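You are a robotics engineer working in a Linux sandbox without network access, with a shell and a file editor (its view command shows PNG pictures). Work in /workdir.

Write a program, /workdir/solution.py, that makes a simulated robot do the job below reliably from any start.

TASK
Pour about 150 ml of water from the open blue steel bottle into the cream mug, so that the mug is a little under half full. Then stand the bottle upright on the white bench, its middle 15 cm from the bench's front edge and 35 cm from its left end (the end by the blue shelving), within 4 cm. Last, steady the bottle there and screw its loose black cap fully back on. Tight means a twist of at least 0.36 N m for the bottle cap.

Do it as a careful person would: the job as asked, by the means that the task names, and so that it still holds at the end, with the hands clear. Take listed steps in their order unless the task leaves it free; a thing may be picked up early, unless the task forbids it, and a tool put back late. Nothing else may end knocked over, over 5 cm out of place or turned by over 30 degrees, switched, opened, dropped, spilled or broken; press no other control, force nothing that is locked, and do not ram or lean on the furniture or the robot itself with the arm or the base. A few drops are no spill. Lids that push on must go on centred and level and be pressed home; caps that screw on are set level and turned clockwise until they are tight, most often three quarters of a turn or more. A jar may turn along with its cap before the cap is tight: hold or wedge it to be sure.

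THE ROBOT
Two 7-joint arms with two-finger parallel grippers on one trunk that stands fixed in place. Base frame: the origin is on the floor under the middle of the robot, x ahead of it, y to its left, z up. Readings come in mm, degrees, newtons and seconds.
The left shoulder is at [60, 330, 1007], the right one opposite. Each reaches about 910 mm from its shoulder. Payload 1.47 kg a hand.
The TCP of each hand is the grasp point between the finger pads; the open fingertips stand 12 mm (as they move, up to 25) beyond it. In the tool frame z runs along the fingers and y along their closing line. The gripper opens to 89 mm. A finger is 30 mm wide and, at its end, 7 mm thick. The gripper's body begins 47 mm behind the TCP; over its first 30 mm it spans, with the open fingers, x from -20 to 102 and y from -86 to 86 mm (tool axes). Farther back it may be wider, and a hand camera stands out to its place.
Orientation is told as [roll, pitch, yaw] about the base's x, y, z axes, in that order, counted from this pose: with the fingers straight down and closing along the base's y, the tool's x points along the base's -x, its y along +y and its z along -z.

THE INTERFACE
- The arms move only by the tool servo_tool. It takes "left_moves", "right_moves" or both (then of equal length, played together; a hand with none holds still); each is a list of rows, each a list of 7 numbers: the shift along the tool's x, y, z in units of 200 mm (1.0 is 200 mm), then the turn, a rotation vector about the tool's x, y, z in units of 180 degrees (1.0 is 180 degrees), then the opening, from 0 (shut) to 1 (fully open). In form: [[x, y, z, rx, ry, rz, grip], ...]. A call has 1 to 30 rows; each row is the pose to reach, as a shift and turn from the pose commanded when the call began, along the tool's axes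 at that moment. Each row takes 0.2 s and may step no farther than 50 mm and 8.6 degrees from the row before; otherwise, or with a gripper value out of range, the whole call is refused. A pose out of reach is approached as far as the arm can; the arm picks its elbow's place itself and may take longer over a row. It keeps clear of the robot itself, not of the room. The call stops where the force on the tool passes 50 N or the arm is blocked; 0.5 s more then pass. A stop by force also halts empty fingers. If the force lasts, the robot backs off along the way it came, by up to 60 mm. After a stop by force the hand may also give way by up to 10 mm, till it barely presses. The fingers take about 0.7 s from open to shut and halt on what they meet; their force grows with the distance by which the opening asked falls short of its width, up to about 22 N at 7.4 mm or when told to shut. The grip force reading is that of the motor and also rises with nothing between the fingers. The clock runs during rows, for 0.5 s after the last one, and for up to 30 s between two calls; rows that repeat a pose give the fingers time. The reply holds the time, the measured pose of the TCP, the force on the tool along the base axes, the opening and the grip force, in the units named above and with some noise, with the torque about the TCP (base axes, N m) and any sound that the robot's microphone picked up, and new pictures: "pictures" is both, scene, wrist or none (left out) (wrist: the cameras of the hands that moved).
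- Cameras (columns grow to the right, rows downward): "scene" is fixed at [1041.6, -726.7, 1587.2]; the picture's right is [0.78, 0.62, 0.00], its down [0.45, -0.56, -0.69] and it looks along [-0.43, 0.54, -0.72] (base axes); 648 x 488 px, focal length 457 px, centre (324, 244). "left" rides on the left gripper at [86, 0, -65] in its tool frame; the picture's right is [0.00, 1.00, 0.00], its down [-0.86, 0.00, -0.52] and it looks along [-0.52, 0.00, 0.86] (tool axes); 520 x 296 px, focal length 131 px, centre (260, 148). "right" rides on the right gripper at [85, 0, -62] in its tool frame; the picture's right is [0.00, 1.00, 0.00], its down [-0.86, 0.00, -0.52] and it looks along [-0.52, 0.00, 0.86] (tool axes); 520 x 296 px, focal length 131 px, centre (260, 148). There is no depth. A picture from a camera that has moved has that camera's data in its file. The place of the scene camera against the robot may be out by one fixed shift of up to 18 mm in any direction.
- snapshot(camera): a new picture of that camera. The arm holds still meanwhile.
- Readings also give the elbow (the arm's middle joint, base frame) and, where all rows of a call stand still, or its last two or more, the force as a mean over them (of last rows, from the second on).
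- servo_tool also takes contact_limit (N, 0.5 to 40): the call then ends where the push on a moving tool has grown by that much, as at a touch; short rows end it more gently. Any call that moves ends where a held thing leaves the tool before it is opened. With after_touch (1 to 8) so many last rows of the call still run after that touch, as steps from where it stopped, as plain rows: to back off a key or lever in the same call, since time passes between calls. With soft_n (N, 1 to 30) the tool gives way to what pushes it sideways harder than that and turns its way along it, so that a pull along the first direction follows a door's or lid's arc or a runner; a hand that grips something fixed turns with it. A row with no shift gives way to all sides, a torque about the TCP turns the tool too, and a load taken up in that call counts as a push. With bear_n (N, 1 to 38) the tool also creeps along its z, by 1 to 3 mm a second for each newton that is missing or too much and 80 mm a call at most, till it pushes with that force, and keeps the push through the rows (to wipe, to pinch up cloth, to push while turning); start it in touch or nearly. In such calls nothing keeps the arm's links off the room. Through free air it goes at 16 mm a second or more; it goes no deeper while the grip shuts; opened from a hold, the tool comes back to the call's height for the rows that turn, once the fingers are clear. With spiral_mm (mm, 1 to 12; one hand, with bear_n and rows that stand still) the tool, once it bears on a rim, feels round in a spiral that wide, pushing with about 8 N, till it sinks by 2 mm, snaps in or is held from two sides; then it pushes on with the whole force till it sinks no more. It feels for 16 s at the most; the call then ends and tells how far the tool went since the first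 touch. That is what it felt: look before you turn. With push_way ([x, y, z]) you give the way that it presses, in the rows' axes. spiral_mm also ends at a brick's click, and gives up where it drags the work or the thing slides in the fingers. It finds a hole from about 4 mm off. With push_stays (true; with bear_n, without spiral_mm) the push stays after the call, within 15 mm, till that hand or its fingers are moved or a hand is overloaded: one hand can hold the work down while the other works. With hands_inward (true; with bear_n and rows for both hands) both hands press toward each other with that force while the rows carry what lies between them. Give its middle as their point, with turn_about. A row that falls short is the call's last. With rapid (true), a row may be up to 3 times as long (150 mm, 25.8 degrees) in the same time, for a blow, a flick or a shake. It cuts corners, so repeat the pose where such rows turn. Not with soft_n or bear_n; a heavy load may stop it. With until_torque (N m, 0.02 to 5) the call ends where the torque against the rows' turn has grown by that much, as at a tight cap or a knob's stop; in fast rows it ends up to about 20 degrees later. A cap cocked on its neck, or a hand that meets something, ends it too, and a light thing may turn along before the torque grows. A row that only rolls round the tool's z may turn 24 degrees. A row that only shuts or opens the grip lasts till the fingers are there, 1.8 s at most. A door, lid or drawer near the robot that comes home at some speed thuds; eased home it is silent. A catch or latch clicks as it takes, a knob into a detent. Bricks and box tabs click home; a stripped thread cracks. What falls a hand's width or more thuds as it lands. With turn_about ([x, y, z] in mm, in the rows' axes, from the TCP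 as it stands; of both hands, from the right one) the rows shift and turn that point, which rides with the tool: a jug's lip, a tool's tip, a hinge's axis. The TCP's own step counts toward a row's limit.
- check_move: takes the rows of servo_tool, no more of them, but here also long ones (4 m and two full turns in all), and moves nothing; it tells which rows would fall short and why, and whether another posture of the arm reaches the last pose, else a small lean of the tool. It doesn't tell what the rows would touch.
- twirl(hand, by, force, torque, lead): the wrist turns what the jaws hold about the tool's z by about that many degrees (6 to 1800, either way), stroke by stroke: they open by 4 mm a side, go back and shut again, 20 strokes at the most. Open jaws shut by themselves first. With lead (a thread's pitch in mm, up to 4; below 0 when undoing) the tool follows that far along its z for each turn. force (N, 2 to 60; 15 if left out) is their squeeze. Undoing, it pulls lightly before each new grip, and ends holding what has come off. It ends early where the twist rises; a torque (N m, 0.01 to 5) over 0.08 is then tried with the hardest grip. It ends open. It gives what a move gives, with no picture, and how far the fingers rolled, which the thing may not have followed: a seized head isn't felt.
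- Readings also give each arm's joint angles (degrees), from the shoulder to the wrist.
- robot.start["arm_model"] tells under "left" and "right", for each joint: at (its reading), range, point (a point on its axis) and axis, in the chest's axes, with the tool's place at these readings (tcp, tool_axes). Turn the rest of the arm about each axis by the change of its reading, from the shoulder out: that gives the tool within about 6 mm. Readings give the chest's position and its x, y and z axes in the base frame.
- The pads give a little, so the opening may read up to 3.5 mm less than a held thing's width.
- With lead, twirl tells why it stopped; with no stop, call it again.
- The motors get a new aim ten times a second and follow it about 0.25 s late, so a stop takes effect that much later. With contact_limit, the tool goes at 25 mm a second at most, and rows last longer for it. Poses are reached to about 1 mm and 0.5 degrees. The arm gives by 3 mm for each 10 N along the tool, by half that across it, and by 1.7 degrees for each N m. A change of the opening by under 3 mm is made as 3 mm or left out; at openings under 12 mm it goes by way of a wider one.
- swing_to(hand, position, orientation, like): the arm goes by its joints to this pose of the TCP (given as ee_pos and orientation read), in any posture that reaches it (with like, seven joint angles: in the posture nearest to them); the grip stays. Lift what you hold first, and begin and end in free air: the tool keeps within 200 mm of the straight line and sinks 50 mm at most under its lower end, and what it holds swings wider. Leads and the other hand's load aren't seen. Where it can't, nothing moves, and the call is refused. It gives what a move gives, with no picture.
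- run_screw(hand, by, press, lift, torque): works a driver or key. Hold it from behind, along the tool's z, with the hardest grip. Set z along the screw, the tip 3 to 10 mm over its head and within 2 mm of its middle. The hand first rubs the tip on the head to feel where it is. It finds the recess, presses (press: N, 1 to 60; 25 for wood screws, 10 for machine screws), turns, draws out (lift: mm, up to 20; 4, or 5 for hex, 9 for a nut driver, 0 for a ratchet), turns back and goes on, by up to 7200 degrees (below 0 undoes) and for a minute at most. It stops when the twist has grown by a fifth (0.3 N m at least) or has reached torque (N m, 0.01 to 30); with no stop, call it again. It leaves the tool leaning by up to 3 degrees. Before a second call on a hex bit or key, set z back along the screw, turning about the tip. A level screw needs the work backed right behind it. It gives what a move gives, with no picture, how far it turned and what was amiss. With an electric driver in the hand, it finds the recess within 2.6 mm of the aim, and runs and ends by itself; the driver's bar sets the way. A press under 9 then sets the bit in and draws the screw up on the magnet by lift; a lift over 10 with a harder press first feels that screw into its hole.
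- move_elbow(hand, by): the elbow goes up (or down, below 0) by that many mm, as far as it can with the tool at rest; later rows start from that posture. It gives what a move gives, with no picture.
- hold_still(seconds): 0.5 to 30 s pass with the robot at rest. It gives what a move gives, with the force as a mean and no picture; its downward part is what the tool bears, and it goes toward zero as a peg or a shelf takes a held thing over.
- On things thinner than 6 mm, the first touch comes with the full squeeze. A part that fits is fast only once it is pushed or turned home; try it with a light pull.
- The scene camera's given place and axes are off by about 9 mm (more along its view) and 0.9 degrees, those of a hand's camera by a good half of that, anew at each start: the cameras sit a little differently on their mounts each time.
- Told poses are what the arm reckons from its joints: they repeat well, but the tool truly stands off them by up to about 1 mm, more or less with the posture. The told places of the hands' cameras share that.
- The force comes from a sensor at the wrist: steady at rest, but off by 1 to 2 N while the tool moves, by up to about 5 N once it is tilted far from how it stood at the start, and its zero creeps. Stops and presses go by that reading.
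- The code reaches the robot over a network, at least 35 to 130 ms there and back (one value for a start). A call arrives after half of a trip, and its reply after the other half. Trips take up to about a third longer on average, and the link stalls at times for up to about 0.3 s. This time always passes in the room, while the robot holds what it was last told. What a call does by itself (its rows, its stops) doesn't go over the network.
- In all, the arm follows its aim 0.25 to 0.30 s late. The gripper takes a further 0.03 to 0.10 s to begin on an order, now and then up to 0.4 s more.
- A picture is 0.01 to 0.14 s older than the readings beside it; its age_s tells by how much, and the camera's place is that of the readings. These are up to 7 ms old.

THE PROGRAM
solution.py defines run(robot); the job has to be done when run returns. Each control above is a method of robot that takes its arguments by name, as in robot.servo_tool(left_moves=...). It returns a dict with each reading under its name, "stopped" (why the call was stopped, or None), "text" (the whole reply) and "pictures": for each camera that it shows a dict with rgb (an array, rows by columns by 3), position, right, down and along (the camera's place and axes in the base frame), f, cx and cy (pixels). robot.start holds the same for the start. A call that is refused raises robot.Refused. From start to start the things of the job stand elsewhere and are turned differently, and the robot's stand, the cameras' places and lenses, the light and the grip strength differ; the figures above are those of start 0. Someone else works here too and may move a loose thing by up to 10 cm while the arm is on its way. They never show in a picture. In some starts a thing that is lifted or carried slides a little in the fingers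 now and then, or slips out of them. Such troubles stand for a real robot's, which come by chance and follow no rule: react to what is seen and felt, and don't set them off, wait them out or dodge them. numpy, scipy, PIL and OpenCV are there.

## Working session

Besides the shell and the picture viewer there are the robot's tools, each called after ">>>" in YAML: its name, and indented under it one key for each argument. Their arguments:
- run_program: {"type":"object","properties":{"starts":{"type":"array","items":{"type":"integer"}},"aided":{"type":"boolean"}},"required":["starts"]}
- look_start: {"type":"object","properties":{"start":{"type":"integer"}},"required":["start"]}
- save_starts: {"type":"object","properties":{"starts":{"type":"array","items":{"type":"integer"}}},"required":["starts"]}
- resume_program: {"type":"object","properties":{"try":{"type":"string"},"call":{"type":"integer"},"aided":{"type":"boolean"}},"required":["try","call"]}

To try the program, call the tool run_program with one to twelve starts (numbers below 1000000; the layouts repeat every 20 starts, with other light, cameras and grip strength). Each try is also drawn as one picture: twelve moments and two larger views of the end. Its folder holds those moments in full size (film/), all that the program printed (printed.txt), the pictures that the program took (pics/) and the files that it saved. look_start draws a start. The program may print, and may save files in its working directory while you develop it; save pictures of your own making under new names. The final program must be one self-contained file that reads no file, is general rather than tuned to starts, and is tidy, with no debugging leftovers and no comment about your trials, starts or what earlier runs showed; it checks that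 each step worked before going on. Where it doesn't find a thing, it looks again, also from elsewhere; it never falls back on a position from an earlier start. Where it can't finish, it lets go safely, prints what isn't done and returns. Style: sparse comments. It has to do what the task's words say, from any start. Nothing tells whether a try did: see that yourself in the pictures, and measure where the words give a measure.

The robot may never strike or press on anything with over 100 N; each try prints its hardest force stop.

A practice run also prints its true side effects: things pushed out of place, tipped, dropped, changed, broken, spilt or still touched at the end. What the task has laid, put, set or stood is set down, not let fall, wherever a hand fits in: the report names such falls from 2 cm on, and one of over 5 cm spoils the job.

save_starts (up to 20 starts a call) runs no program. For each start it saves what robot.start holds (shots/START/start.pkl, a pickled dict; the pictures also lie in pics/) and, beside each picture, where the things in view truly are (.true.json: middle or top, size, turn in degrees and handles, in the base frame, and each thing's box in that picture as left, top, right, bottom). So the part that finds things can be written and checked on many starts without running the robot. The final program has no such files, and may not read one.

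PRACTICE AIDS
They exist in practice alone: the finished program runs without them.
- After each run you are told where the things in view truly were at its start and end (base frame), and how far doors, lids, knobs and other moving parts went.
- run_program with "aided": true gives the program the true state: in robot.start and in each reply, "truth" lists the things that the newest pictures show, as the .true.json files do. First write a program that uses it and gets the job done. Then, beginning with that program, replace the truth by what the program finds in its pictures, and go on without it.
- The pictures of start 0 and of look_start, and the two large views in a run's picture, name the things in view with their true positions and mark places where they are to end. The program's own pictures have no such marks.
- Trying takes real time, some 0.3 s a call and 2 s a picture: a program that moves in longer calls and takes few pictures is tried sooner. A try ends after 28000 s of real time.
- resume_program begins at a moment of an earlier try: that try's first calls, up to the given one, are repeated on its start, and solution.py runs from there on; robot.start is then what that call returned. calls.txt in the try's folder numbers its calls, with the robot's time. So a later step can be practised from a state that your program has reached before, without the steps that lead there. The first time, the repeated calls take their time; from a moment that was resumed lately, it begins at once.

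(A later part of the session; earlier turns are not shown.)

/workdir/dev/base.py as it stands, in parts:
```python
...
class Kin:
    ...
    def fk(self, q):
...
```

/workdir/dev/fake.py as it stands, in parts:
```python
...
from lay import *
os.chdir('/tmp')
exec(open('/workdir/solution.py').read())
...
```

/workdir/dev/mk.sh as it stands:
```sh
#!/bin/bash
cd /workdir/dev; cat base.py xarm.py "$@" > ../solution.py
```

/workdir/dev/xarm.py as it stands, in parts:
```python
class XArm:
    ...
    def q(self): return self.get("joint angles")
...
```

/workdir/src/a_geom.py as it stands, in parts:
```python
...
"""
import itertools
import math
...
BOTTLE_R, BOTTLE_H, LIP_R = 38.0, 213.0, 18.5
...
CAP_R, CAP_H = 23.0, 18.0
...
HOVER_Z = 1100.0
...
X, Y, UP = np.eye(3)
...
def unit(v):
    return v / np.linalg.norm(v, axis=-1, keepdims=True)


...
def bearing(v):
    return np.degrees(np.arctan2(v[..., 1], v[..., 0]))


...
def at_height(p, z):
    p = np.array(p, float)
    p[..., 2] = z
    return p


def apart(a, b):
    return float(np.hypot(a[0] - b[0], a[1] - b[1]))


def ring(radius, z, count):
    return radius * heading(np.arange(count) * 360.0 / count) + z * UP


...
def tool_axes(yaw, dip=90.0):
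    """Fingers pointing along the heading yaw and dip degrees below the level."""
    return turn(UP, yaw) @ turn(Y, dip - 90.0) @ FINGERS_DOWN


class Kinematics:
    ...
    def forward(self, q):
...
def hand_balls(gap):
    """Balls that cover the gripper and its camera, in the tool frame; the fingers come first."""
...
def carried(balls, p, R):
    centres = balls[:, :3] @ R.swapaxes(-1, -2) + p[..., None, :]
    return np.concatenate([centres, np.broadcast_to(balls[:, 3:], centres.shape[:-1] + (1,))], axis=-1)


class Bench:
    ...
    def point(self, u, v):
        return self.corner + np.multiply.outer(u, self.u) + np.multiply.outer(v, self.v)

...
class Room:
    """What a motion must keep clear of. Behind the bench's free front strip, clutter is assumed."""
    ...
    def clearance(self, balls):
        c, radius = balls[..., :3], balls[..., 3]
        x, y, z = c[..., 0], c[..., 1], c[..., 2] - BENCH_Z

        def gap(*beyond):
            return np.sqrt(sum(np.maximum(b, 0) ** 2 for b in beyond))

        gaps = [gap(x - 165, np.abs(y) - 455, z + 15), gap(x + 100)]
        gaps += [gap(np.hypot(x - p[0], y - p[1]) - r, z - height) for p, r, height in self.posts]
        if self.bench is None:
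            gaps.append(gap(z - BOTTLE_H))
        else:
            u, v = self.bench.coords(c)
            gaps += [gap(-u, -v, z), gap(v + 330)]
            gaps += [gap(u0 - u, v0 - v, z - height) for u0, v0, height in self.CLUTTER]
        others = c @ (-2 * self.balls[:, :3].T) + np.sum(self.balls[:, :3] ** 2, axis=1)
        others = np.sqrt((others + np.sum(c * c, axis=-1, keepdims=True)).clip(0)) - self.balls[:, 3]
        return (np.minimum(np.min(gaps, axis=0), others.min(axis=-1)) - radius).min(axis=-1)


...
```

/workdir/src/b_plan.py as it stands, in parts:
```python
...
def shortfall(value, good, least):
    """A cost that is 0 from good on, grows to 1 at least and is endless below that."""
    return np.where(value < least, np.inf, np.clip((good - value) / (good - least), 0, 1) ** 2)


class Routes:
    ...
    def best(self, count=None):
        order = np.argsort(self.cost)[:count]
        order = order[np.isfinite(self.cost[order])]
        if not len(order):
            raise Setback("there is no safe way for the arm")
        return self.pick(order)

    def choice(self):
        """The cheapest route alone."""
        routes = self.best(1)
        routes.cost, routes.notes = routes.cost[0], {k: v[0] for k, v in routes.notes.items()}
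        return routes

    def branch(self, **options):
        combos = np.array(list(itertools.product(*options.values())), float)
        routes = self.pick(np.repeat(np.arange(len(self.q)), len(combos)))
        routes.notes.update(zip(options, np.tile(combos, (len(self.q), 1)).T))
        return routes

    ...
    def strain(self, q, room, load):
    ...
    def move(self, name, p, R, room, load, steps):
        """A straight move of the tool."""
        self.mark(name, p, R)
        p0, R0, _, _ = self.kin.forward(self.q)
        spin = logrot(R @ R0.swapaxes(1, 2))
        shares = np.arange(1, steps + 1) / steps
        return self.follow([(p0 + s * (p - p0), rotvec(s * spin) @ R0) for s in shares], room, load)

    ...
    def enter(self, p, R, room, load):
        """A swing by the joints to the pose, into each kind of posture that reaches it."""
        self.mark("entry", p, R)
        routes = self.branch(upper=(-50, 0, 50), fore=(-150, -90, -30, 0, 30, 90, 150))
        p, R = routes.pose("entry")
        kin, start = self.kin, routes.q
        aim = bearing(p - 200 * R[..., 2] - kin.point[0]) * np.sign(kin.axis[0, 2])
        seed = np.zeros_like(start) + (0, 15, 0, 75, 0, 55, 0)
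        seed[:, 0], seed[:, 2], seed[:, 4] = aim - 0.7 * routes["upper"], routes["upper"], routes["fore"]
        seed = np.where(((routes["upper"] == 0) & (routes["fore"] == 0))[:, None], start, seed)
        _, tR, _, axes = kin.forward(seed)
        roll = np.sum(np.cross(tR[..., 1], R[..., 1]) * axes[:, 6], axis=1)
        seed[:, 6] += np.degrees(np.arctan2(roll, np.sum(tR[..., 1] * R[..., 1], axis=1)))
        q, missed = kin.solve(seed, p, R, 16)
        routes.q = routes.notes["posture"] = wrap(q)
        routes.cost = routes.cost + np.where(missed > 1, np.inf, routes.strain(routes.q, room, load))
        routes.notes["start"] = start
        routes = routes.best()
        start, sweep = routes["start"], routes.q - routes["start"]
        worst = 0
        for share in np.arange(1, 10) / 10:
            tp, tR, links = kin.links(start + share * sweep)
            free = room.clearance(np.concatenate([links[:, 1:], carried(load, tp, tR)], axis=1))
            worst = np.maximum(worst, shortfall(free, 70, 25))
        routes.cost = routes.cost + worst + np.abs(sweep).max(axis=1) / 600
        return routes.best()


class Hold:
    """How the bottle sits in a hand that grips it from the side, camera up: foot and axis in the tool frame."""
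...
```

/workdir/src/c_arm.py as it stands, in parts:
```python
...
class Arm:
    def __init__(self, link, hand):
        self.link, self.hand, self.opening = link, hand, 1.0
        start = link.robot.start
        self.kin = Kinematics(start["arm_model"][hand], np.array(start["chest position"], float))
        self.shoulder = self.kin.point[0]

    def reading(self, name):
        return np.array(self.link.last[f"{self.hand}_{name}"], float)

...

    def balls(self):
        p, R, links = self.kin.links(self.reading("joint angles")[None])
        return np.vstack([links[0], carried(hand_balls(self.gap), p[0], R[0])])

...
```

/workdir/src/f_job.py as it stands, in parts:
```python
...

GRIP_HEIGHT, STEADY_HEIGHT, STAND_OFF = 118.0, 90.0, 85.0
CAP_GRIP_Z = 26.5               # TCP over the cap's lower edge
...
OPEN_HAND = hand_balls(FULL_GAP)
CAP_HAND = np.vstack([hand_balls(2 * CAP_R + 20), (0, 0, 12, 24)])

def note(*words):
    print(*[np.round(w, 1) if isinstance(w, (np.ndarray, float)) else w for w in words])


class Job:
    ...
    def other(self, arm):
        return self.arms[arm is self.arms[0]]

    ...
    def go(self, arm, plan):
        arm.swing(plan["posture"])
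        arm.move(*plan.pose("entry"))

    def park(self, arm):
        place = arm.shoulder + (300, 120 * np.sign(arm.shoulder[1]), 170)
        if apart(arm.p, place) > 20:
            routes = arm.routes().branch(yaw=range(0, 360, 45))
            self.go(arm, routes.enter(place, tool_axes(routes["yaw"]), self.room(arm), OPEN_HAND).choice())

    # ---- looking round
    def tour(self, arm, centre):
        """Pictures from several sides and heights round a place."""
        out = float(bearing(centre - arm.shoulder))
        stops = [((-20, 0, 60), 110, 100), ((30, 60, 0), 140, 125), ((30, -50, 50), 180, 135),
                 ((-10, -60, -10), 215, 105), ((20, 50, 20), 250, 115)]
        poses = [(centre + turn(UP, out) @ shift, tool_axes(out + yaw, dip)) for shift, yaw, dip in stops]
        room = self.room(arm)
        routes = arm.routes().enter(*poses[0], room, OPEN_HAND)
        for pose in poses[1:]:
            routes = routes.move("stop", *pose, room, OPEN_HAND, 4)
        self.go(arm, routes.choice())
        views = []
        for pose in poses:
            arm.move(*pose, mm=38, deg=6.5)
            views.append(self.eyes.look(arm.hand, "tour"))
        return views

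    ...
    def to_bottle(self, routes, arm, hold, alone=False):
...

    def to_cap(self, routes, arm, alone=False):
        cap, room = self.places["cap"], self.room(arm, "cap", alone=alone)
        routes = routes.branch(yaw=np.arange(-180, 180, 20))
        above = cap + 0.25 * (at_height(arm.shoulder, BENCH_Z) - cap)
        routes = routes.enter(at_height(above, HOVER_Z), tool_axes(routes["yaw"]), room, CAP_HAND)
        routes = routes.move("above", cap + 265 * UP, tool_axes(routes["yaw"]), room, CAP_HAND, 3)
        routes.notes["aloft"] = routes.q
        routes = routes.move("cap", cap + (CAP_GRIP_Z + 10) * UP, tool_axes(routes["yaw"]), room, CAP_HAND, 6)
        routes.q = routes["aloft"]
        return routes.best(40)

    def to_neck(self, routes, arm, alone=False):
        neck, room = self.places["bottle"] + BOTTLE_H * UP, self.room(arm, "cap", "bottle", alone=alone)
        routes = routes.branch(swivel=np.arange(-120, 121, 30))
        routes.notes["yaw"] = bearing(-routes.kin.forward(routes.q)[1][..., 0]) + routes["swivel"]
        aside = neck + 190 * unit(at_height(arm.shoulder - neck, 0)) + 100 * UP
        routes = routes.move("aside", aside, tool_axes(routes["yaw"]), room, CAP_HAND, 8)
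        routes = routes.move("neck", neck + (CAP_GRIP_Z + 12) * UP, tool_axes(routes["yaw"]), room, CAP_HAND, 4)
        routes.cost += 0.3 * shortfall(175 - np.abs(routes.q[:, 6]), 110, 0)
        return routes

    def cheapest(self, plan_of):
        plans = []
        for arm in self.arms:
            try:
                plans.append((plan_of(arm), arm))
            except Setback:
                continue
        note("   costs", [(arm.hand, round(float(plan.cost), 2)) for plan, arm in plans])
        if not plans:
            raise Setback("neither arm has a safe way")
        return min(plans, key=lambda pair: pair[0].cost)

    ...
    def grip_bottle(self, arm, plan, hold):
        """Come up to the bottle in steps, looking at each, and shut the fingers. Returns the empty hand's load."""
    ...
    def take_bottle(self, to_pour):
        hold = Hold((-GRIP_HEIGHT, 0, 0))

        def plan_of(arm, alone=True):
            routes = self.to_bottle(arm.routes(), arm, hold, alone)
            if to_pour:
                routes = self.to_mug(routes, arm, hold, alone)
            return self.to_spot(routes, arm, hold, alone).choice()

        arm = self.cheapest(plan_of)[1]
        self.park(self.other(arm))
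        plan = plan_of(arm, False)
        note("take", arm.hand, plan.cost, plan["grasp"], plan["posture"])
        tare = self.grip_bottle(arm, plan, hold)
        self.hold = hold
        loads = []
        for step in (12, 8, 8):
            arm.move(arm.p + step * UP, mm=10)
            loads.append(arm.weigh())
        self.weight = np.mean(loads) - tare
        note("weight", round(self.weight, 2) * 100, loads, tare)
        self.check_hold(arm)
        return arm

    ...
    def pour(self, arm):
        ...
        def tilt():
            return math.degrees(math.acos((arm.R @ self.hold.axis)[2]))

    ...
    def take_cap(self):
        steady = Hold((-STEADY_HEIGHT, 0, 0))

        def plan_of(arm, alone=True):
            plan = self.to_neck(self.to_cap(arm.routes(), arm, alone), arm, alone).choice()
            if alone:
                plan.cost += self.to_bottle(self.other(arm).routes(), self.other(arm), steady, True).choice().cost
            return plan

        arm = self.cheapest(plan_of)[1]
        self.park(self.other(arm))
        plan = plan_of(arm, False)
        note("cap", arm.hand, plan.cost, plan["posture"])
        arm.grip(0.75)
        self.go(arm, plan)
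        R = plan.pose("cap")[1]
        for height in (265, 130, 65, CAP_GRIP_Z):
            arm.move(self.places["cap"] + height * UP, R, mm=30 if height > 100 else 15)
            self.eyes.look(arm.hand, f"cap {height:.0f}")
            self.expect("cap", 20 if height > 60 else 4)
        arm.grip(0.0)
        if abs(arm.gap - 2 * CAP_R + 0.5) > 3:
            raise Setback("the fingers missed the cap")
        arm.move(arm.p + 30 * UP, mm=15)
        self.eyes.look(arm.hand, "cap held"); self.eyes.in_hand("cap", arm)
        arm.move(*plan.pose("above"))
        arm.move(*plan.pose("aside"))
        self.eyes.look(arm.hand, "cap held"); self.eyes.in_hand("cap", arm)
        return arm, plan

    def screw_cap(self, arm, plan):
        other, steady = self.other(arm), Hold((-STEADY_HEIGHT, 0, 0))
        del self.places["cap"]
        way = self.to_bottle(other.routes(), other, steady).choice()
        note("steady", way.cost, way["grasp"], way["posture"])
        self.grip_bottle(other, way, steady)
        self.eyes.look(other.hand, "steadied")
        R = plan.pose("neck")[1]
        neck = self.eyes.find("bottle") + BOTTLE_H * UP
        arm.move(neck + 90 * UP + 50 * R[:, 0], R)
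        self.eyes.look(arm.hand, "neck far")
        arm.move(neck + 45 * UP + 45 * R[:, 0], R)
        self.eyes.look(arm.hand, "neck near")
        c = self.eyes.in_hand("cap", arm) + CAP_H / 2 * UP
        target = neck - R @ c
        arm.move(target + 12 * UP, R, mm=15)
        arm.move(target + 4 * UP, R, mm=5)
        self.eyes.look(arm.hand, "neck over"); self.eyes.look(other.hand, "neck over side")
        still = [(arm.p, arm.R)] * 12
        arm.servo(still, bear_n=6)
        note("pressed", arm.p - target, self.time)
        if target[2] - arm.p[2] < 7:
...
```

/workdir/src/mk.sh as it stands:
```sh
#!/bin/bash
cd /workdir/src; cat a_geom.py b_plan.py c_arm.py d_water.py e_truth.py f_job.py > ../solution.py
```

```bash
cd /workdir/src; python3 - <<'E'
s=open('f_job.py').read()
s=s.replace("CAP_HAND = np.vstack([hand_balls(2 * CAP_R + 20), (0, 0, 12, 24)])","CAP_HAND = np.vstack([hand_balls(2 * CAP_R + 20), np.c_[ring(CAP_R - 8, 17, 6), np.full(6, 9.0)]])")
s=s.replace("cap + (CAP_GRIP_Z + 10) * UP","cap + (CAP_GRIP_Z + 15) * UP")
open('f_job.py','w').write(s)
E
./mk.sh; cd ../dev;  (OMP_NUM_THREADS=1 python3 fake.py $(seq 0 9) > /tmp/f0.txt 2>&1 &  OMP_NUM_THREADS=1 python3 fake.py $(seq 10 19) > /tmp/f1.txt 2>&1; wait); cat /tmp/f0.txt /tmp/f1.txt | grep -v "in hand\|weight\|poured\|down\|twirl\|pressed\|^end\|survey\|^now" | cut -c1-150
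```

```text
Traceback (most recent call last):
  File "/workdir/dev/fake.py", line 54, in <module>
    try: run(f)
         ~~~^^^
  File "<string>", line 1011, in run
  File "<string>", line 993, in do
  File "<string>", line 635, in tour
  File "<string>", line 271, in move
  File "<string>", line 282, in follow
  File "<string>", line 236, in best
Setback: there is no safe way for the arm
Traceback (most recent call last):
  File "/workdir/dev/fake.py", line 54, in <module>
    try: run(f)
         ~~~^^^
  File "<string>", line 1011, in run
  File "<string>", line 993, in do
  File "<string>", line 622, in park
  File "<string>", line 309, in enter
  File "<string>", line 236, in best
Setback: there is no safe way for the arm
Traceback (most recent call last):
  File "<string>", line 1003, in do
  File "<string>", line 950, in screw_cap
  File "<string>", line 423, in move
  File "<string>", line 412, in follow
Setback: the left arm fell short

During handling of the above exception, another exception occurred:

Traceback (most recent call last):
  File "/workdir/dev/fake.py", line 54, in <module>
    try: run(f)
         ~~~^^^
  File "<string>", line 1011, in run
  File "<string>", line 1007, in do
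  File "<string>", line 983, in recover
  File "<string>", line 612, in rise
  File "<string>", line 423, in move
  File "<string>", line 412, in follow
Setback: the left arm fell short
Traceback (most recent call last):
  File "/workdir/dev/fake.py", line 54, in <module>
    try: run(f)
         ~~~^^^
  File "<string>", line 1011, in run
  File "<string>", line 993, in do
  File "<string>", line 622, in park
  File "<string>", line 309, in enter
  File "<string>", line 236, in best
Setback: there is no safe way for the arm
===== 0
   costs [('left', 0.49), ('right', 0.8)]
take left 0.5 26.8 [  21.5   31.9   55.5  102.  -107.7  111.2  120.3]
to mug 0.2 1.0 4.3 [565.5 -69.9 913.5]
to spot 0.1 47.6 [650.  200.  913.5]
   costs [('left', 0.69)]
cap left 0.3 [ 29.7 -11.2  -4.8 106.9  -0.9  84.2  25.1]
SETBACK there is no safe way for the arm 153.3
   costs [('left', 0.85)]
cap left 0.4 [-104.2   47.5  141.7  122.4  -27.4   97.3  -36. ]
SETBACK the fingers missed the cap 172.9
   costs [('left', 0.63)]
cap left 0.2 [-104.2   47.5  141.7  122.4  -27.4   97.3  -36. ]
SETBACK the fingers missed the cap 188.9
   costs [('left', 0.63)]
cap left 0.2 [-104.2   47.5  141.7  122.4  -27.4   97.3  -36. ]
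SETBACK the fingers missed the cap 204.9
   costs [('left', 0.63)]
cap left 0.2 [-104.2   47.5  141.7  122.4  -27.4   97.3  -36. ]
SETBACK the fingers missed the cap 220.9
V 192.50198765853136 real 7.360070466995239
===== 1
   costs [('right', 0.5)]
take right 0.5 -54.8 [ 84.6  38.6 -43.2  87.3 -61.7  90.5 114.7]
to mug 0.2 -1.0 -99.8 [ 544.5 -407.3  913.5]
to spot 0.1 -20.9 [650.  150.  913.5]
   costs [('left', 0.53)]
cap left 0.3 [-24.3 -12.2  46.9 103.6   8.9  84.9  21.1]
steady 0.6 84.1 [  63.9   45.8  -66.3   95.5  132.    96.7 -110.8]
V 192.50198766130782 real 4.431271314620972
===== 2
V 340 real 0.06163907051086426
===== 3
V 340 real 0.030683279037475586
===== 4
   costs [('left', 0.85), ('right', 0.98)]
take left 0.8 -72.2 [ -34.4   60.    74.5   83.    48.1   32.  -108.6]
to mug 0.5 -1.0 -117.2 [ 553.9 -118.6 1008.5]
to spot 0.1 -90.7 [700.  150.  913.5]
   costs [('left', 1.14)]
cap left 0.8 [   0.7   -1.6   25.4   96.7    0.7   84.7 -134. ]
SETBACK there is no safe way for the arm 158.9
   costs [('left', 1.29)]
cap left 0.9 [ 61.8 -29.8 -33.9 117.2 -16.1  88.3 -47.9]
SETBACK the fingers missed the cap 174.7
   costs [('left', 1.11)]
cap left 0.7 [ 53.  -27.3 -28.  117.5 -12.4  87.1 -51.7]
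SETBACK the fingers missed the cap 190.9
   costs [('left', 1.12)]
cap left 0.7 [ 61.8 -29.8 -33.9 117.2 -16.1  88.3 -47.9]
SETBACK the fingers missed the cap 207.1
   costs [('left', 1.11)]
cap left 0.7 [ 53.  -27.3 -28.  117.5 -12.4  87.1 -51.7]
SETBACK the fingers missed the cap 223.3
V 192.50198774928964 real 7.281661033630371
===== 5
   costs [('left', 0.65), ('right', 1.12)]
take left 0.7 -81.6 [-35.   70.4  76.2  64.2  25.8  55.5 -93.9]
to mug 0.4 -1.0 -126.6 [ 510.8  -46.4 1008.5]
to spot 0.1 -86.5 [700.  200.  913.5]
   costs [('left', 0.97)]
cap left 0.4 [ -18.8   -5.8   38.6  100.1    3.6   84.5 -140.7]
steady 1.1 39.6 [  1.4  50.5  61.6 101.1  11.  -49.4 -50.5]
SETBACK the left arm fell short 183.1
V 192.50198767920054 real 4.167327880859375
===== 6
   costs [('left', 0.68), ('right', 0.79)]
take left 0.7 -1.1 [  42.6   24.4   32.4  101.5 -110.6   81.1  122. ]
to mug 0.4 1.0 21.4 [ 615.5  -71.  1008.5]
to spot 0.1 58.0 [650.  150.  913.5]
   costs [('left', 0.68)]
cap left 0.3 [ 32.   -7.9  -3.  103.7  -0.4  84.2  29.1]
SETBACK there is no safe way for the arm 153.5
   costs [('left', 0.89)]
cap left 0.3 [-61.2  74.2 138.5 116.8 -48.4 121.4  -5.1]
SETBACK the fingers missed the cap 171.1
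   costs [('left', 0.67)]
cap left 0.1 [-61.2  74.2 138.5 116.8 -48.4 121.4  -5.1]
SETBACK the fingers missed the cap 187.1
   costs [('left', 0.67)]
cap left 0.1 [-61.2  74.2 138.5 116.8 -48.4 121.4  -5.1]
SETBACK the fingers missed the cap 203.1
   costs [('left', 0.67)]
cap left 0.1 [-61.2  74.2 138.5 116.8 -48.4 121.4  -5.1]
SETBACK the fingers missed the cap 219.1
V 192.5019876638358 real 7.05452561378479
===== 7
V 340 real 0.029940366744995117
===== 8
Traceback (most recent call last):
  File "/workdir/dev/fake.py", line 54, in <module>
    try: run(f)
         ~~~^^^
  File "<string>", line 1011, in run
  File "<string>", line 993, in do
  File "<string>", line 622, in park
  File "<string>", line 309, in enter
  File "<string>", line 236, in best
Setback: there is no safe way for the arm
Traceback (most recent call last):
  File "/workdir/dev/fake.py", line 54, in <module>
    try: run(f)
         ~~~^^^
  File "<string>", line 1011, in run
  File "<string>", line 993, in do
  File "<string>", line 622, in park
  File "<string>", line 309, in enter
  File "<string>", line 236, in best
Setback: there is no safe way for the arm
V 340 real 0.03328299522399902
===== 9
V 340 real 0.032386064529418945
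Traceback (most recent call last):
  File "/workdir/dev/fake.py", line 54, in <module>
    try: run(f)
         ~~~^^^
  File "<string>", line 1011, in run
  File "<string>", line 993, in do
  File "<string>", line 622, in park
  File "<string>", line 309, in enter
  File "<string>", line 236, in best
Setback: there is no safe way for the arm
Traceback (most recent call last):
  File "/workdir/dev/fake.py", line 54, in <module>
    try: run(f)
         ~~~^^^
  File "<string>", line 1011, in run
  File "<string>", line 993, in do
  File "<string>", line 622, in park
  File "<string>", line 309, in enter
  File "<string>", line 236, in best
Setback: there is no safe way for the arm
Traceback (most recent call last):
  File "/workdir/dev/fake.py", line 54, in <module>
    try: run(f)
         ~~~^^^
  File "<string>", line 1011, in run
  File "<string>", line 993, in do
  File "<string>", line 635, in tour
  File "<string>", line 271, in move
  File "<string>", line 282, in follow
  File "<string>", line 236, in best
Setback: there is no safe way for the arm
===== 10
   costs [('left', 0.49), ('right', 0.82)]
take left 0.5 -4.1 [   4.9    7.8   48.7  121.4 -121.    61.4  132.5]
to mug 0.2 1.0 -4.1 [653.9 -62.9 913.5]
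to spot 0.1 52.3 [650.  250.  913.5]
   costs [('left', 0.79)]
cap left 0.3 [ 46.  -15.1 -22.5 109.5  -5.8  84.6 124.7]
steady 1.7 74.5 [  66.9   36.   -47.4   92.5  131.5   65.2 -118.5]
V 192.50198766001617 real 5.302918195724487
===== 11
V 340 real 0.030288219451904297
===== 12
V 340 real 0.031435251235961914
===== 13
   costs [('left', 0.92), ('right', 2.51)]
take left 0.9 -87.3 [ -28.1   67.5   86.    93.2   33.2   24.4 -101.9]
to mug 0.5 -1.0 -132.3 [ 406.5  -84.8 1008.5]
to spot 0.1 -93.4 [600.  150.  913.5]
   costs [('left', 0.63)]
cap left 0.3 [-40.8  66.5 127.7 104.1 -54.2 116.6 -19.9]
SETBACK there is no safe way for the arm 155.9
   costs [('left', 0.84)]
cap left 0.1 [-68.2  72.5 141.6 122.1 -42.2 118.2  -4.9]
SETBACK the fingers missed the cap 169.5
   costs [('left', 0.82)]
cap left 0.1 [-68.2  72.5 141.6 122.1 -42.2 118.2  -4.9]
SETBACK the fingers missed the cap 185.5
   costs [('left', 0.82)]
cap left 0.1 [-68.2  72.5 141.6 122.1 -42.2 118.2  -4.9]
SETBACK the fingers missed the cap 201.5
   costs [('left', 0.82)]
cap left 0.1 [-68.2  72.5 141.6 122.1 -42.2 118.2  -4.9]
SETBACK the fingers missed the cap 217.5
V 192.501987662845 real 6.847456693649292
===== 14
   costs [('left', 0.52), ('right', 1.08)]
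take left 0.5 -100.9 [ -63.1   55.7   65.3   80.    37.7   96.6 -104.1]
to mug 0.2 -1.0 -123.4 [497.3  64.2 913.5]
to spot 0.1 -87.4 [650.  200.  913.5]
   costs [('left', 1.18)]
cap left 0.6 [-43.8 -22.6  54.9 106.3  18.4  87.4 108. ]
SETBACK there is no safe way for the arm 165.5
   costs [('left', 0.75)]
cap left 0.2 [-94.9  53.2 138.9 121.6 -32.5 101.5  70.2]
SETBACK the fingers missed the cap 179.1
   costs [('left', 0.76)]
cap left 0.2 [-98.4  50.9 139.8 121.9 -30.5  99.8  67.8]
SETBACK the fingers missed the cap 195.1
   costs [('left', 0.78)]
cap left 0.2 [-102.    48.7  140.9  122.2  -28.6   98.1   65.4]
SETBACK the fingers missed the cap 211.1
   costs [('left', 0.8)]
cap left 0.2 [-105.3   46.8  142.1  122.5  -26.8   96.8   63.3]
SETBACK the fingers missed the cap 227.1
V 192.5019876639045 real 7.058934450149536
===== 15
   costs [('left', 0.46), ('right', 0.52)]
take left 0.5 13.6 [  41.7   25.3   45.3  104.6 -100.7  106.1  122.6]
to mug 0.2 1.0 13.6 [ 621.4 -143.4  913.5]
to spot 0.1 61.5 [600.  200.  913.5]
   costs [('left', 0.81)]
cap left 0.3 [ 45.4 -18.4 -15.4 113.   -4.8  84.8 131.2]
steady 1.0 89.5 [  69.7   45.1  -66.4   96.4  131.4   96.8 -111.3]
V 192.50198767448737 real 6.210886716842651
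===== 16
   costs [('right', 0.85)]
take right 0.8 -131.0 [ 63.6  32.4 -47.3  95.5 -36.2 133.3 127.5]
to mug 0.4 -1.0 -153.5 [  80.2 -670.1  913.5]
to spot 0.1 -69.7 [ 566.2 -283.   913.5]
   costs [('right', 0.66)]
cap right 0.3 [ 88.6 -65.5 -39.  123.4 -37.9 111.2  94.2]
steady 0.6 -95.5 [  71.3   51.7  -65.    86.2  136.5   94.7 -106.9]
V 192.50198765858622 real 4.9548797607421875
===== 17
V 340 real 0.06296563148498535
Traceback (most recent call last):
  File "/workdir/dev/fake.py", line 57, in <module>
    print('V',f.V,'real',time.time()-t); os.remove('/tmp/log.pkl')
                                         ~~~~~~~~~^^^^^^^^^^^^^^^^
FileNotFoundError: [Errno 2] No such file or directory: '/tmp/log.pkl'
```

```bash
cd /workdir/src; python3 - <<'E'
s=open('b_plan.py').read()
s=s.replace('''        worst = 0
        for share in np.arange(1, 10) / 10:
            tp, tR, links = kin.links(start + share * sweep)
            free = room.clearance(np.concatenate([links[:, 1:], carried(load, tp, tR)], axis=1))
            worst = np.maximum(worst, shortfall(free, 70, 25))
        routes.cost = routes.cost + worst + np.abs(sweep).max(axis=1) / 600
''','''        free = []
        for share in np.arange(10) / 10:
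            tp, tR, links = kin.links(start + share * sweep)
            free.append(room.clearance(np.concatenate([links[:, 1:], carried(load, tp, tR)], axis=1)))
        least = np.minimum(25, free[0] - 3)
        routes.cost += shortfall(np.min(free, axis=0), least + 45, least) + np.abs(sweep).max(axis=1) / 600
        routes.cost += shortfall(180 - np.abs(routes.q[:, 2]), 100, 0)
''')
open('b_plan.py','w').write(s)
s=open('f_job.py').read()
s=s.replace('''        for pose in poses[1:]:
            routes = routes.move("stop", *pose, room, OPEN_HAND, 4)
        self.go(arm, routes.choice())
        views = []
        for pose in poses:
''','''        reached = poses[:1]
        for pose in poses[1:]:
            with contextlib.suppress(Setback):
                routes = routes.best().move("stop", *pose, room, OPEN_HAND, 4)
                reached.append(pose)
        self.go(arm, routes.choice())
        views = []
        note("tour", arm.hand, len(reached))
        for pose in reached:
''')
s=s.replace('''    def park(self, arm):
        place = arm.shoulder + (300, 120 * np.sign(arm.shoulder[1]), 170)
        if apart(arm.p, place) > 20:
            routes = arm.routes().branch(yaw=range(0, 360, 45))
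            self.go(arm, routes.enter(place, tool_axes(routes["yaw"]), self.room(arm), OPEN_HAND).choice())
''','''    def park(self, arm):
        if apart(arm.p, arm.home) > 20:
            routes = arm.routes().branch(yaw=range(0, 360, 45))
            self.go(arm, routes.enter(arm.home, tool_axes(routes["yaw"]), self.room(arm), OPEN_HAND).choice())
''')
i=s.index("    def to_cap("); j=s.index("    def cheapest(")
s=s[:i]+'''    def to_cap(self, routes, arm, alone=False):
        cap, room = self.places["cap"], self.room(arm, "cap", alone=alone)
        routes = routes.branch(yaw=np.arange(-180, 180, 20))
        above = cap + 0.25 * (arm.shoulder - cap)
        routes = routes.enter(at_height(above, HOVER_Z), tool_axes(routes["yaw"]), room, CAP_HAND)
        routes = routes.move("above", cap + 265 * UP, tool_axes(routes["yaw"]), room, CAP_HAND, 3)
        routes.notes["aloft"] = routes.q
        routes = routes.move("cap", cap + (CAP_GRIP_Z + 15) * UP, tool_axes(routes["yaw"]), room, CAP_HAND, 6)
        routes.q = routes["aloft"]
        routes = routes.best(40).branch(swivel=np.arange(-90, 91, 45))
        aside = at_height(arm.home + 0.3 * (self.places["bottle"] - arm.home), HOVER_Z)
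        return routes.move("aside", aside, tool_axes(routes["yaw"] + routes["swivel"]), room, CAP_HAND, 8).best(40)

    def to_neck(self, routes, arm, alone=False):
        neck, room = self.places["bottle"] + BOTTLE_H * UP, self.room(arm, "cap", "bottle", alone=alone)
        routes = routes.branch(swivel=np.arange(-120, 121, 20))
        routes.notes["yaw"] = bearing(-routes.kin.forward(routes.q)[1][..., 0]) + routes["swivel"]
        R = tool_axes(routes["yaw"])
        look = neck + 35 * unit(at_height(arm.shoulder - neck, 0)) - 15 * R[..., 0] + 80 * UP
        routes = routes.move("look", look, R, room, CAP_HAND, 8)
        routes = routes.move("neck", neck + (CAP_GRIP_Z + 12) * UP, tool_axes(routes["yaw"]), room, CAP_HAND, 2)
        routes.cost += 0.3 * shortfall(175 - np.abs(routes.q[:, 6]), 110, 0)
        return routes

    def to_steady(self, arm, capping, alone=False):
        """Routes to a low grip on the bottle that leave room for the other arm in its capping posture."""
        routes = self.to_bottle(arm.routes(), arm, STEADY_HOLD, alone)
        room = Room(self.bench, [], self.other(arm).balls(capping.q[0]))
        routes.cost += routes.strain(routes.q, room, OPEN_HAND)
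        return routes

'''+s[j:]
s=s.replace('''        steady = Hold((-STEADY_HEIGHT, 0, 0))

        def plan_of''','''        def plan_of''')
s=s.replace("plan.cost += self.to_bottle(self.other(arm).routes(), self.other(arm), steady, True).choice().cost","plan.cost += self.to_steady(self.other(arm), plan, True).choice().cost")
s=s.replace('''        other, steady = self.other(arm), Hold((-STEADY_HEIGHT, 0, 0))
        del self.places["cap"]
        way = self.to_bottle(other.routes(), other, steady).choice()
        note("steady", way.cost, way["grasp"], way["posture"])
        self.grip_bottle(other, way, steady)
''','''        other = self.other(arm)
        del self.places["cap"]
        way = self.to_steady(other, plan).choice()
        note("steady", way.cost, way["grasp"], way["posture"])
        self.grip_bottle(other, way, STEADY_HOLD)
        aside = arm.p, arm.R
        plan = self.to_neck(arm.routes(), arm).choice()
        note("neck", plan.cost, plan["yaw"], plan.q)
''')
s=s.replace('''        arm.move(neck + 90 * UP + 50 * R[:, 0], R)
        self.eyes.look(arm.hand, "neck far")
        arm.move(neck + 45 * UP + 45 * R[:, 0], R)
        self.eyes.look(arm.hand, "neck near")
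''','''        arm.move(*plan.pose("look"))
        self.eyes.look(arm.hand, "neck")
''')
s=s.replace('''        arm.move(*plan.pose("aside"))
        self.eyes.look(other.hand, "free side")''','''        arm.move(*plan.pose("look"))
        self.eyes.look(arm.hand, "capped")
        arm.move(*aside)''')
s=s.replace("GRIP_HEIGHT, STEADY_HEIGHT, STAND_OFF = 118.0, 90.0, 85.0","POUR_HOLD, STEADY_HOLD = Hold((-118, 0, 0)), Hold((-92, 0, 0))\nSTAND_OFF = 85.0")
s=s.replace("hold = Hold((-GRIP_HEIGHT, 0, 0))","hold = POUR_HOLD")
open('f_job.py','w').write(s)
s=open('c_arm.py').read()
s=s.replace("        self.shoulder = self.kin.point[0]\n","        self.shoulder = self.kin.point[0]\n        self.home = self.shoulder + (300, 120 * np.sign(self.shoulder[1]), 170)\n")
s=s.replace('''    def balls(self):
        p, R, links = self.kin.links(self.reading("joint angles")[None])''','''    def balls(self, q=None):
        p, R, links = self.kin.links((self.reading("joint angles") if q is None else q)[None])''')
open('c_arm.py','w').write(s)
s=open('a_geom.py').read()
s=s.replace("import itertools","import contextlib\nimport itertools")
open('a_geom.py','w').write(s)
s=open('../dev/fake.py').read()
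s=s.replace("; os.remove('/tmp/log.pkl')","").replace("os.chdir('/tmp')","os.makedirs('/tmp/fk%d'%os.getpid());os.chdir('/tmp/fk%d'%os.getpid())")
open('../dev/fake.py','w').write(s)
E
./mk.sh; cd ../dev; cat > fk.sh <<'E'
(OMP_NUM_THREADS=1 python3 -u fake.py $(seq 0 9) > /tmp/f0.txt 2>&1 &  OMP_NUM_THREADS=1 python3 -u fake.py $(seq 10 19) > /tmp/f1.txt 2>&1; wait); rm -rf /tmp/fk[0-9]*; cat /tmp/f0.txt /tmp/f1.txt | grep -v "in hand\|weight\|poured\|down\|twirl\|pressed\|^end\|survey\|^now\|^to spot\|tour .* 5\|^V" | cut -c1-150
E
bash fk.sh
```

```text
===== 0
   costs [('left', 0.52), ('right', 0.8)]
take left 0.5 26.8 [  29.5   27.4   44.1  101.7 -102.2  105.8  121.5]
to mug 0.2 1.0 4.3 [565.5 -69.9 913.5]
Traceback (most recent call last):
  File "/workdir/dev/fake.py", line 54, in <module>
    try: run(f)
         ~~~^^^
  File "<string>", line 1028, in run
  File "<string>", line 1017, in do
  File "<string>", line 888, in pour
  File "<string>", line 851, in tip_to
  File "<string>", line 836, in tilt
===== 1
   costs [('right', 0.51)]
take right 0.5 -54.8 [ 84.6  38.6 -43.2  87.3 -61.7  90.5 114.7]
to mug 0.2 -1.0 -99.8 [ 544.5 -407.3  913.5]
   costs [('left', 0.51)]
cap left 0.3 [-28.2 -13.1  50.  103.5  10.1  85.1  20.2]
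steady 0.3 -5.9 [  62.3   27.2   -2.2   92.7 -101.5   69.   122.2]
neck 0.1 -150.0 [[-14.2  38.3  50.7  68.3 -28.8  85.7  61.9]]
===== 2
tour left 4
   costs [('left', 0.55), ('right', 0.64)]
take left 0.6 36.2 [ 33.9  21.8  26.5 103.4 -95.3  99.4 123.1]
to mug 0.2 1.0 13.7 [522.1 -67.5 913.5]
   costs [('left', 0.65)]
cap left 0.3 [ 45.4 -18.4 -15.4 113.   -4.8  84.8 131.2]
steady 0.4 -0.5 [ 77.8  27.3 -15.1  93.4 -97.5  65.1 123.1]
neck 0.0 -120.0 [[ 40.5  17.8 -32.1  89.9   9.7  75.1  67.1]]
===== 3
Traceback (most recent call last):
  File "/workdir/dev/fake.py", line 54, in <module>
    try: run(f)
         ~~~^^^
  File "<string>", line 1028, in run
  File "<string>", line 1010, in do
  File "<string>", line 625, in park
  File "<string>", line 311, in enter
  File "<string>", line 237, in best
Setback: there is no safe way for the arm
===== 4
   costs [('left', 0.91), ('right', 0.99)]
take left 0.9 -72.2 [  47.    53.1  -64.7   83.5  137.6   94.1 -105.9]
to mug 0.5 -1.0 -117.2 [ 553.9 -118.6 1008.5]
   costs [('left', 1.41)]
cap left 1.0 [  71.8   -2.   -44.3   96.7   -1.4   84.7 -132.3]
steady 0.4 6.9 [  46.7   23.     4.4   97.6 -119.    52.4  129.9]
neck 0.6 125.0 [[ 33.1  53.3 -49.3  39.8  37.8  97.2 -51.3]]
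===== 5
   costs [('left', 0.65), ('right', 1.12)]
take left 0.7 -81.6 [-35.   70.4  76.2  64.2  25.8  55.5 -93.9]
to mug 0.4 -1.0 -126.6 [ 510.8  -46.4 1008.5]
   costs [('left', 1.01)]
cap left 0.4 [ -18.8   -5.8   38.6  100.1    3.6   84.5 -140.7]
steady 0.6 9.6 [  40.2   29.5   15.7   89.7 -121.3   54.2  125.4]
neck 0.1 110.0 [[ -4.   44.3  32.5  50.3 -22.1  90.1 -49.6]]
===== 6
   costs [('left', 0.68), ('right', 0.8)]
take left 0.7 -1.1 [  42.6   24.4   32.4  101.5 -110.6   81.1  122. ]
to mug 0.4 1.0 21.4 [ 615.5  -71.  1008.5]
   costs [('left', 0.67)]
cap left 0.3 [ 27.1  -7.9   1.6 103.7   0.2  84.2  28.6]
steady 0.4 -5.9 [  49.    27.8   15.1   92.9 -107.1   74.7  121. ]
neck 0.0 -175.0 [[20.4 29.7 -5.  69.4  2.5 81.  20.6]]
===== 7
Traceback (most recent call last):
  File "/workdir/dev/fake.py", line 54, in <module>
    try: run(f)
         ~~~^^^
  File "<string>", line 1028, in run
  File "<string>", line 1010, in do
  File "<string>", line 625, in park
  File "<string>", line 311, in enter
  File "<string>", line 237, in best
Setback: there is no safe way for the arm
===== 8
Traceback (most recent call last):
  File "/workdir/dev/fake.py", line 54, in <module>
    try: run(f)
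         ~~~^^^
  File "<string>", line 1028, in run
  File "<string>", line 1010, in do
  File "<string>", line 625, in park
  File "<string>", line 311, in enter
  File "<string>", line 237, in best
Setback: there is no safe way for the arm
===== 9
Traceback (most recent call last):
  File "/workdir/dev/fake.py", line 54, in <module>
    try: run(f)
         ~~~^^^
  File "<string>", line 1028, in run
  File "<string>", line 1010, in do
  File "<string>", line 625, in park
  File "<string>", line 311, in enter
  File "<string>", line 237, in best
Setback: there is no safe way for the arm
===== 10
   costs [('left', 0.49), ('right', 0.82)]
take left 0.5 -4.1 [   4.9    7.8   48.7  121.4 -121.    61.4  132.5]
to mug 0.2 1.0 -4.1 [653.9 -62.9 913.5]
   costs [('left', 0.78)]
cap left 0.3 [ 20.7 -13.8  -1.1 109.6  -0.3  84.2 119.7]
steady 0.5 14.5 [  44.3   28.8   16.8   90.8 -121.6   54.7  125.6]
neck 0.0 -120.0 [[14.5 24.5 -9.  77.5  3.8 78.3 65.5]]
===== 11
Traceback (most recent call last):
  File "/workdir/dev/fake.py", line 54, in <module>
    try: run(f)
         ~~~^^^
  File "<string>", line 1028, in run
  File "<string>", line 1010, in do
  File "<string>", line 625, in park
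  File "<string>", line 311, in enter
  File "<string>", line 237, in best
Setback: there is no safe way for the arm
===== 12
Traceback (most recent call last):
  File "/workdir/dev/fake.py", line 54, in <module>
    try: run(f)
         ~~~^^^
  File "<string>", line 1028, in run
  File "<string>", line 1010, in do
  File "<string>", line 625, in park
  File "<string>", line 311, in enter
  File "<string>", line 237, in best
Setback: there is no safe way for the arm
===== 13
   costs [('left', 0.92), ('right', 2.49)]
take left 0.9 -87.3 [ -28.1   67.5   86.    93.2   33.2   24.4 -101.9]
to mug 0.5 -1.0 -132.3 [ 406.5  -84.8 1008.5]
   costs [('left', 0.87)]
cap left 0.5 [-40.8  66.5 127.7 104.1 -54.2 116.6 -19.9]
steady 0.4 -3.4 [  54.9   21.    11.9  102.2 -104.9   75.   123.9]
neck 0.0 100.0 [[-32.1  68.8 106.1  80.7 -70.6 108.2 -25.2]]
===== 14
   costs [('left', 0.6), ('right', 1.08)]
take left 0.6 -100.9 [ -63.1   55.7   65.3   80.    37.7   96.6 -104.1]
to mug 0.2 -1.0 -123.4 [497.3  64.2 913.5]
   costs [('left', 1.15)]
cap left 0.6 [-43.8 -22.6  54.9 106.3  18.4  87.4 108. ]
steady 0.6 -3.1 [  20.8   51.3   65.1   86.7 -136.2   94.9  107.1]
neck 0.1 -155.0 [[-30.6  48.3  75.9  71.6 -46.5  92.1  61.4]]
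===== 15
   costs [('left', 0.46), ('right', 0.53)]
take left 0.5 13.6 [  41.7   25.3   45.3  104.6 -100.7  106.1  122.6]
to mug 0.2 1.0 13.6 [ 621.4 -143.4  913.5]
   costs [('left', 0.78)]
cap left 0.3 [ 45.4 -18.4 -15.4 113.   -4.8  84.8 131.2]
steady 0.4 -0.5 [  53.8   27.2   15.8   94.  -107.2   75.   121.2]
neck 0.0 -120.0 [[ 40.5  17.8 -32.1  89.9   9.7  75.1  67.1]]
===== 16
   costs [('right', 0.85)]
take right 0.8 -131.0 [ 63.6  32.4 -47.3  95.5 -36.2 133.3 127.5]
to mug 0.4 -1.0 -153.5 [  80.2 -670.1  913.5]
   costs [('right', 0.61)]
cap right 0.3 [ 88.6 -65.5 -39.  123.4 -37.9 111.2  94.2]
steady 0.3 -20.5 [  60.5   22.2    4.3   98.8 -119.1   52.7  130.3]
neck 0.0 160.0 [[120.1 -60.9 -74.6  97.5 -58.7  99.6  64.3]]
===== 17
tour left 4
   costs [('left', 0.88), ('right', 0.92)]
take left 0.9 -77.9 [ -72.2   62.6   87.5  106.1   34.7   47.5 -102.9]
to mug 0.4 -1.0 -122.9 [ 458.7  -44.8 1008.5]
Traceback (most recent call last):
  File "/workdir/dev/fake.py", line 54, in <module>
    try: run(f)
         ~~~^^^
  File "<string>", line 1028, in run
  File "<string>", line 1017, in do
  File "<string>", line 862, in pour
  File "<string>", line 845, in tip_to
  File "<string>", line 836, in tilt
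===== 18
   costs [('left', 0.48), ('right', 0.52)]
take left 0.5 1.9 [  42.4   27.8   28.9   96.  -111.2   79.6  120.5]
to mug 0.2 1.0 1.9 [ 702.3 -168.6  913.5]
   costs [('left', 1.17)]
cap left 0.8 [22.8 -1.4  3.6 96.7  0.1 84.7 26.5]
steady 0.4 -8.1 [  41.4   36.3   22.4   82.3 -111.5   75.9  116.5]
neck 0.5 -175.0 [[16.4 46.5 -1.7 41.9  1.2 91.7 20.3]]
===== 19
Traceback (most recent call last):
  File "/workdir/dev/fake.py", line 54, in <module>
    try: run(f)
         ~~~^^^
  File "<string>", line 1028, in run
  File "<string>", line 1010, in do
  File "<string>", line 625, in park
  File "<string>", line 311, in enter
  File "<string>", line 237, in best
Setback: there is no safe way for the arm
```

```bash
cd /workdir/src; sed -i 's/gap(x + 100)/gap(x + 250)/' a_geom.py; sed -i 's/return math.degrees(math.acos((arm.R @ self.hold.axis)\[2\]))/return math.degrees(math.acos(min((arm.R @ self.hold.axis)[2], 1.0)))/' f_job.py; ./mk.sh; cd ../dev; bash fk.sh | grep -v "^neck\|^steady\|^to mug\|^cap"
```

```text
===== 0
   costs [('left', 0.46), ('right', 0.81)]
take left 0.5 11.8 [  20.9    8.8   42.9  120.7 -103.6   81.9  127.4]
   costs [('left', 0.67)]
===== 1
   costs [('right', 0.43)]
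take right 0.4 65.2 [  42.7    0.9  -54.   127.8   99.    79.9 -129.1]
   costs [('left', 0.5)]
===== 2
   costs [('left', 0.46), ('right', 0.65)]
take left 0.5 36.2 [ 36.1  21.4  23.8 103.3 -94.6  98.6 123.1]
   costs [('left', 0.64)]
===== 3
   costs [('left', 0.47), ('right', 0.79)]
take left 0.5 13.9 [  53.7   14.3    3.   110.6 -102.1   74.5  126.4]
   costs [('left', 0.73)]
===== 4
   costs [('left', 0.76), ('right', 0.99)]
take left 0.8 -72.2 [  47.    53.1  -64.7   83.5  137.6   94.1 -105.9]
   costs [('left', 1.39)]
===== 5
   costs [('left', 0.8), ('right', 1.06)]
take left 0.8 -81.6 [-35.   70.4  76.2  64.2  25.8  55.5 -93.9]
   costs [('left', 0.92)]
===== 6
   costs [('left', 0.68), ('right', 1.54)]
take left 0.7 -1.1 [  46.4   23.5   27.6  101.4 -109.2   79.5  122.4]
   costs [('left', 0.75)]
===== 7
   costs [('left', 0.59), ('right', 1.08)]
take left 0.6 22.6 [  27.6   38.2   54.5   94.4 -113.3  111.2  116.6]
   costs [('left', 1.06)]
===== 8
   costs [('left', 0.46), ('right', 0.59)]
take left 0.5 39.4 [ 40.5  33.4  42.2  92.7 -94.9 123.8 122.5]
   costs [('left', 0.76)]
===== 9
   costs [('right', 0.77)]
take right 0.8 -44.0 [ 75.5  36.4 -43.   89.9 -72.1  72.4 117. ]
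   costs [('left', 0.45)]
===== 10
   costs [('left', 0.48), ('right', 0.82)]
take left 0.5 -4.1 [   4.9    7.8   48.7  121.4 -121.    61.4  132.5]
   costs [('left', 0.77)]
===== 11
   costs [('left', 0.45), ('right', 0.46)]
take left 0.4 25.0 [ 43.3  28.9  28.   94.3 -99.7  99.4 119.9]
   costs [('left', 0.74)]
===== 12
   costs [('left', 0.44), ('right', 0.63)]
take left 0.4 35.5 [ 42.3  26.3  15.6  95.3 -94.9  95.2 120.7]
   costs [('left', 0.75)]
===== 13
   costs [('left', 0.99), ('right', 2.35)]
take left 1.0 -87.3 [ -28.1   67.5   86.    93.2   33.2   24.4 -101.9]
   costs [('left', 0.91)]
===== 14
   costs [('left', 0.51), ('right', 1.1)]
take left 0.5 -100.9 [ -63.1   55.7   65.3   80.    37.7   96.6 -104.1]
   costs [('left', 1.03)]
===== 15
   costs [('left', 0.48), ('right', 0.91)]
take left 0.5 13.6 [  41.7   25.3   45.3  104.6 -100.7  106.1  122.6]
   costs [('left', 0.76)]
===== 16
   costs [('right', 0.68)]
take right 0.7 -131.0 [ 70.2  36.9 -56.8  96.2 -33.9 130.1 122.8]
   costs [('right', 0.63)]
===== 17
   costs [('left', 0.7), ('right', 0.92)]
take left 0.7 27.1 [  -1.7    9.7   50.9  121.1 -104.4   83.3  127.2]
   costs [('left', 0.72)]
===== 18
   costs [('left', 0.48), ('right', 0.53)]
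take left 0.5 1.9 [  42.4   27.8   28.9   96.  -111.2   79.6  120.5]
   costs [('left', 1.24)]
===== 19
   costs [('left', 0.44), ('right', 0.56)]
take left 0.4 48.1 [ 46.   41.1  20.6  74.2 -94.  113.5 115. ]
   costs [('left', 0.75)]
```

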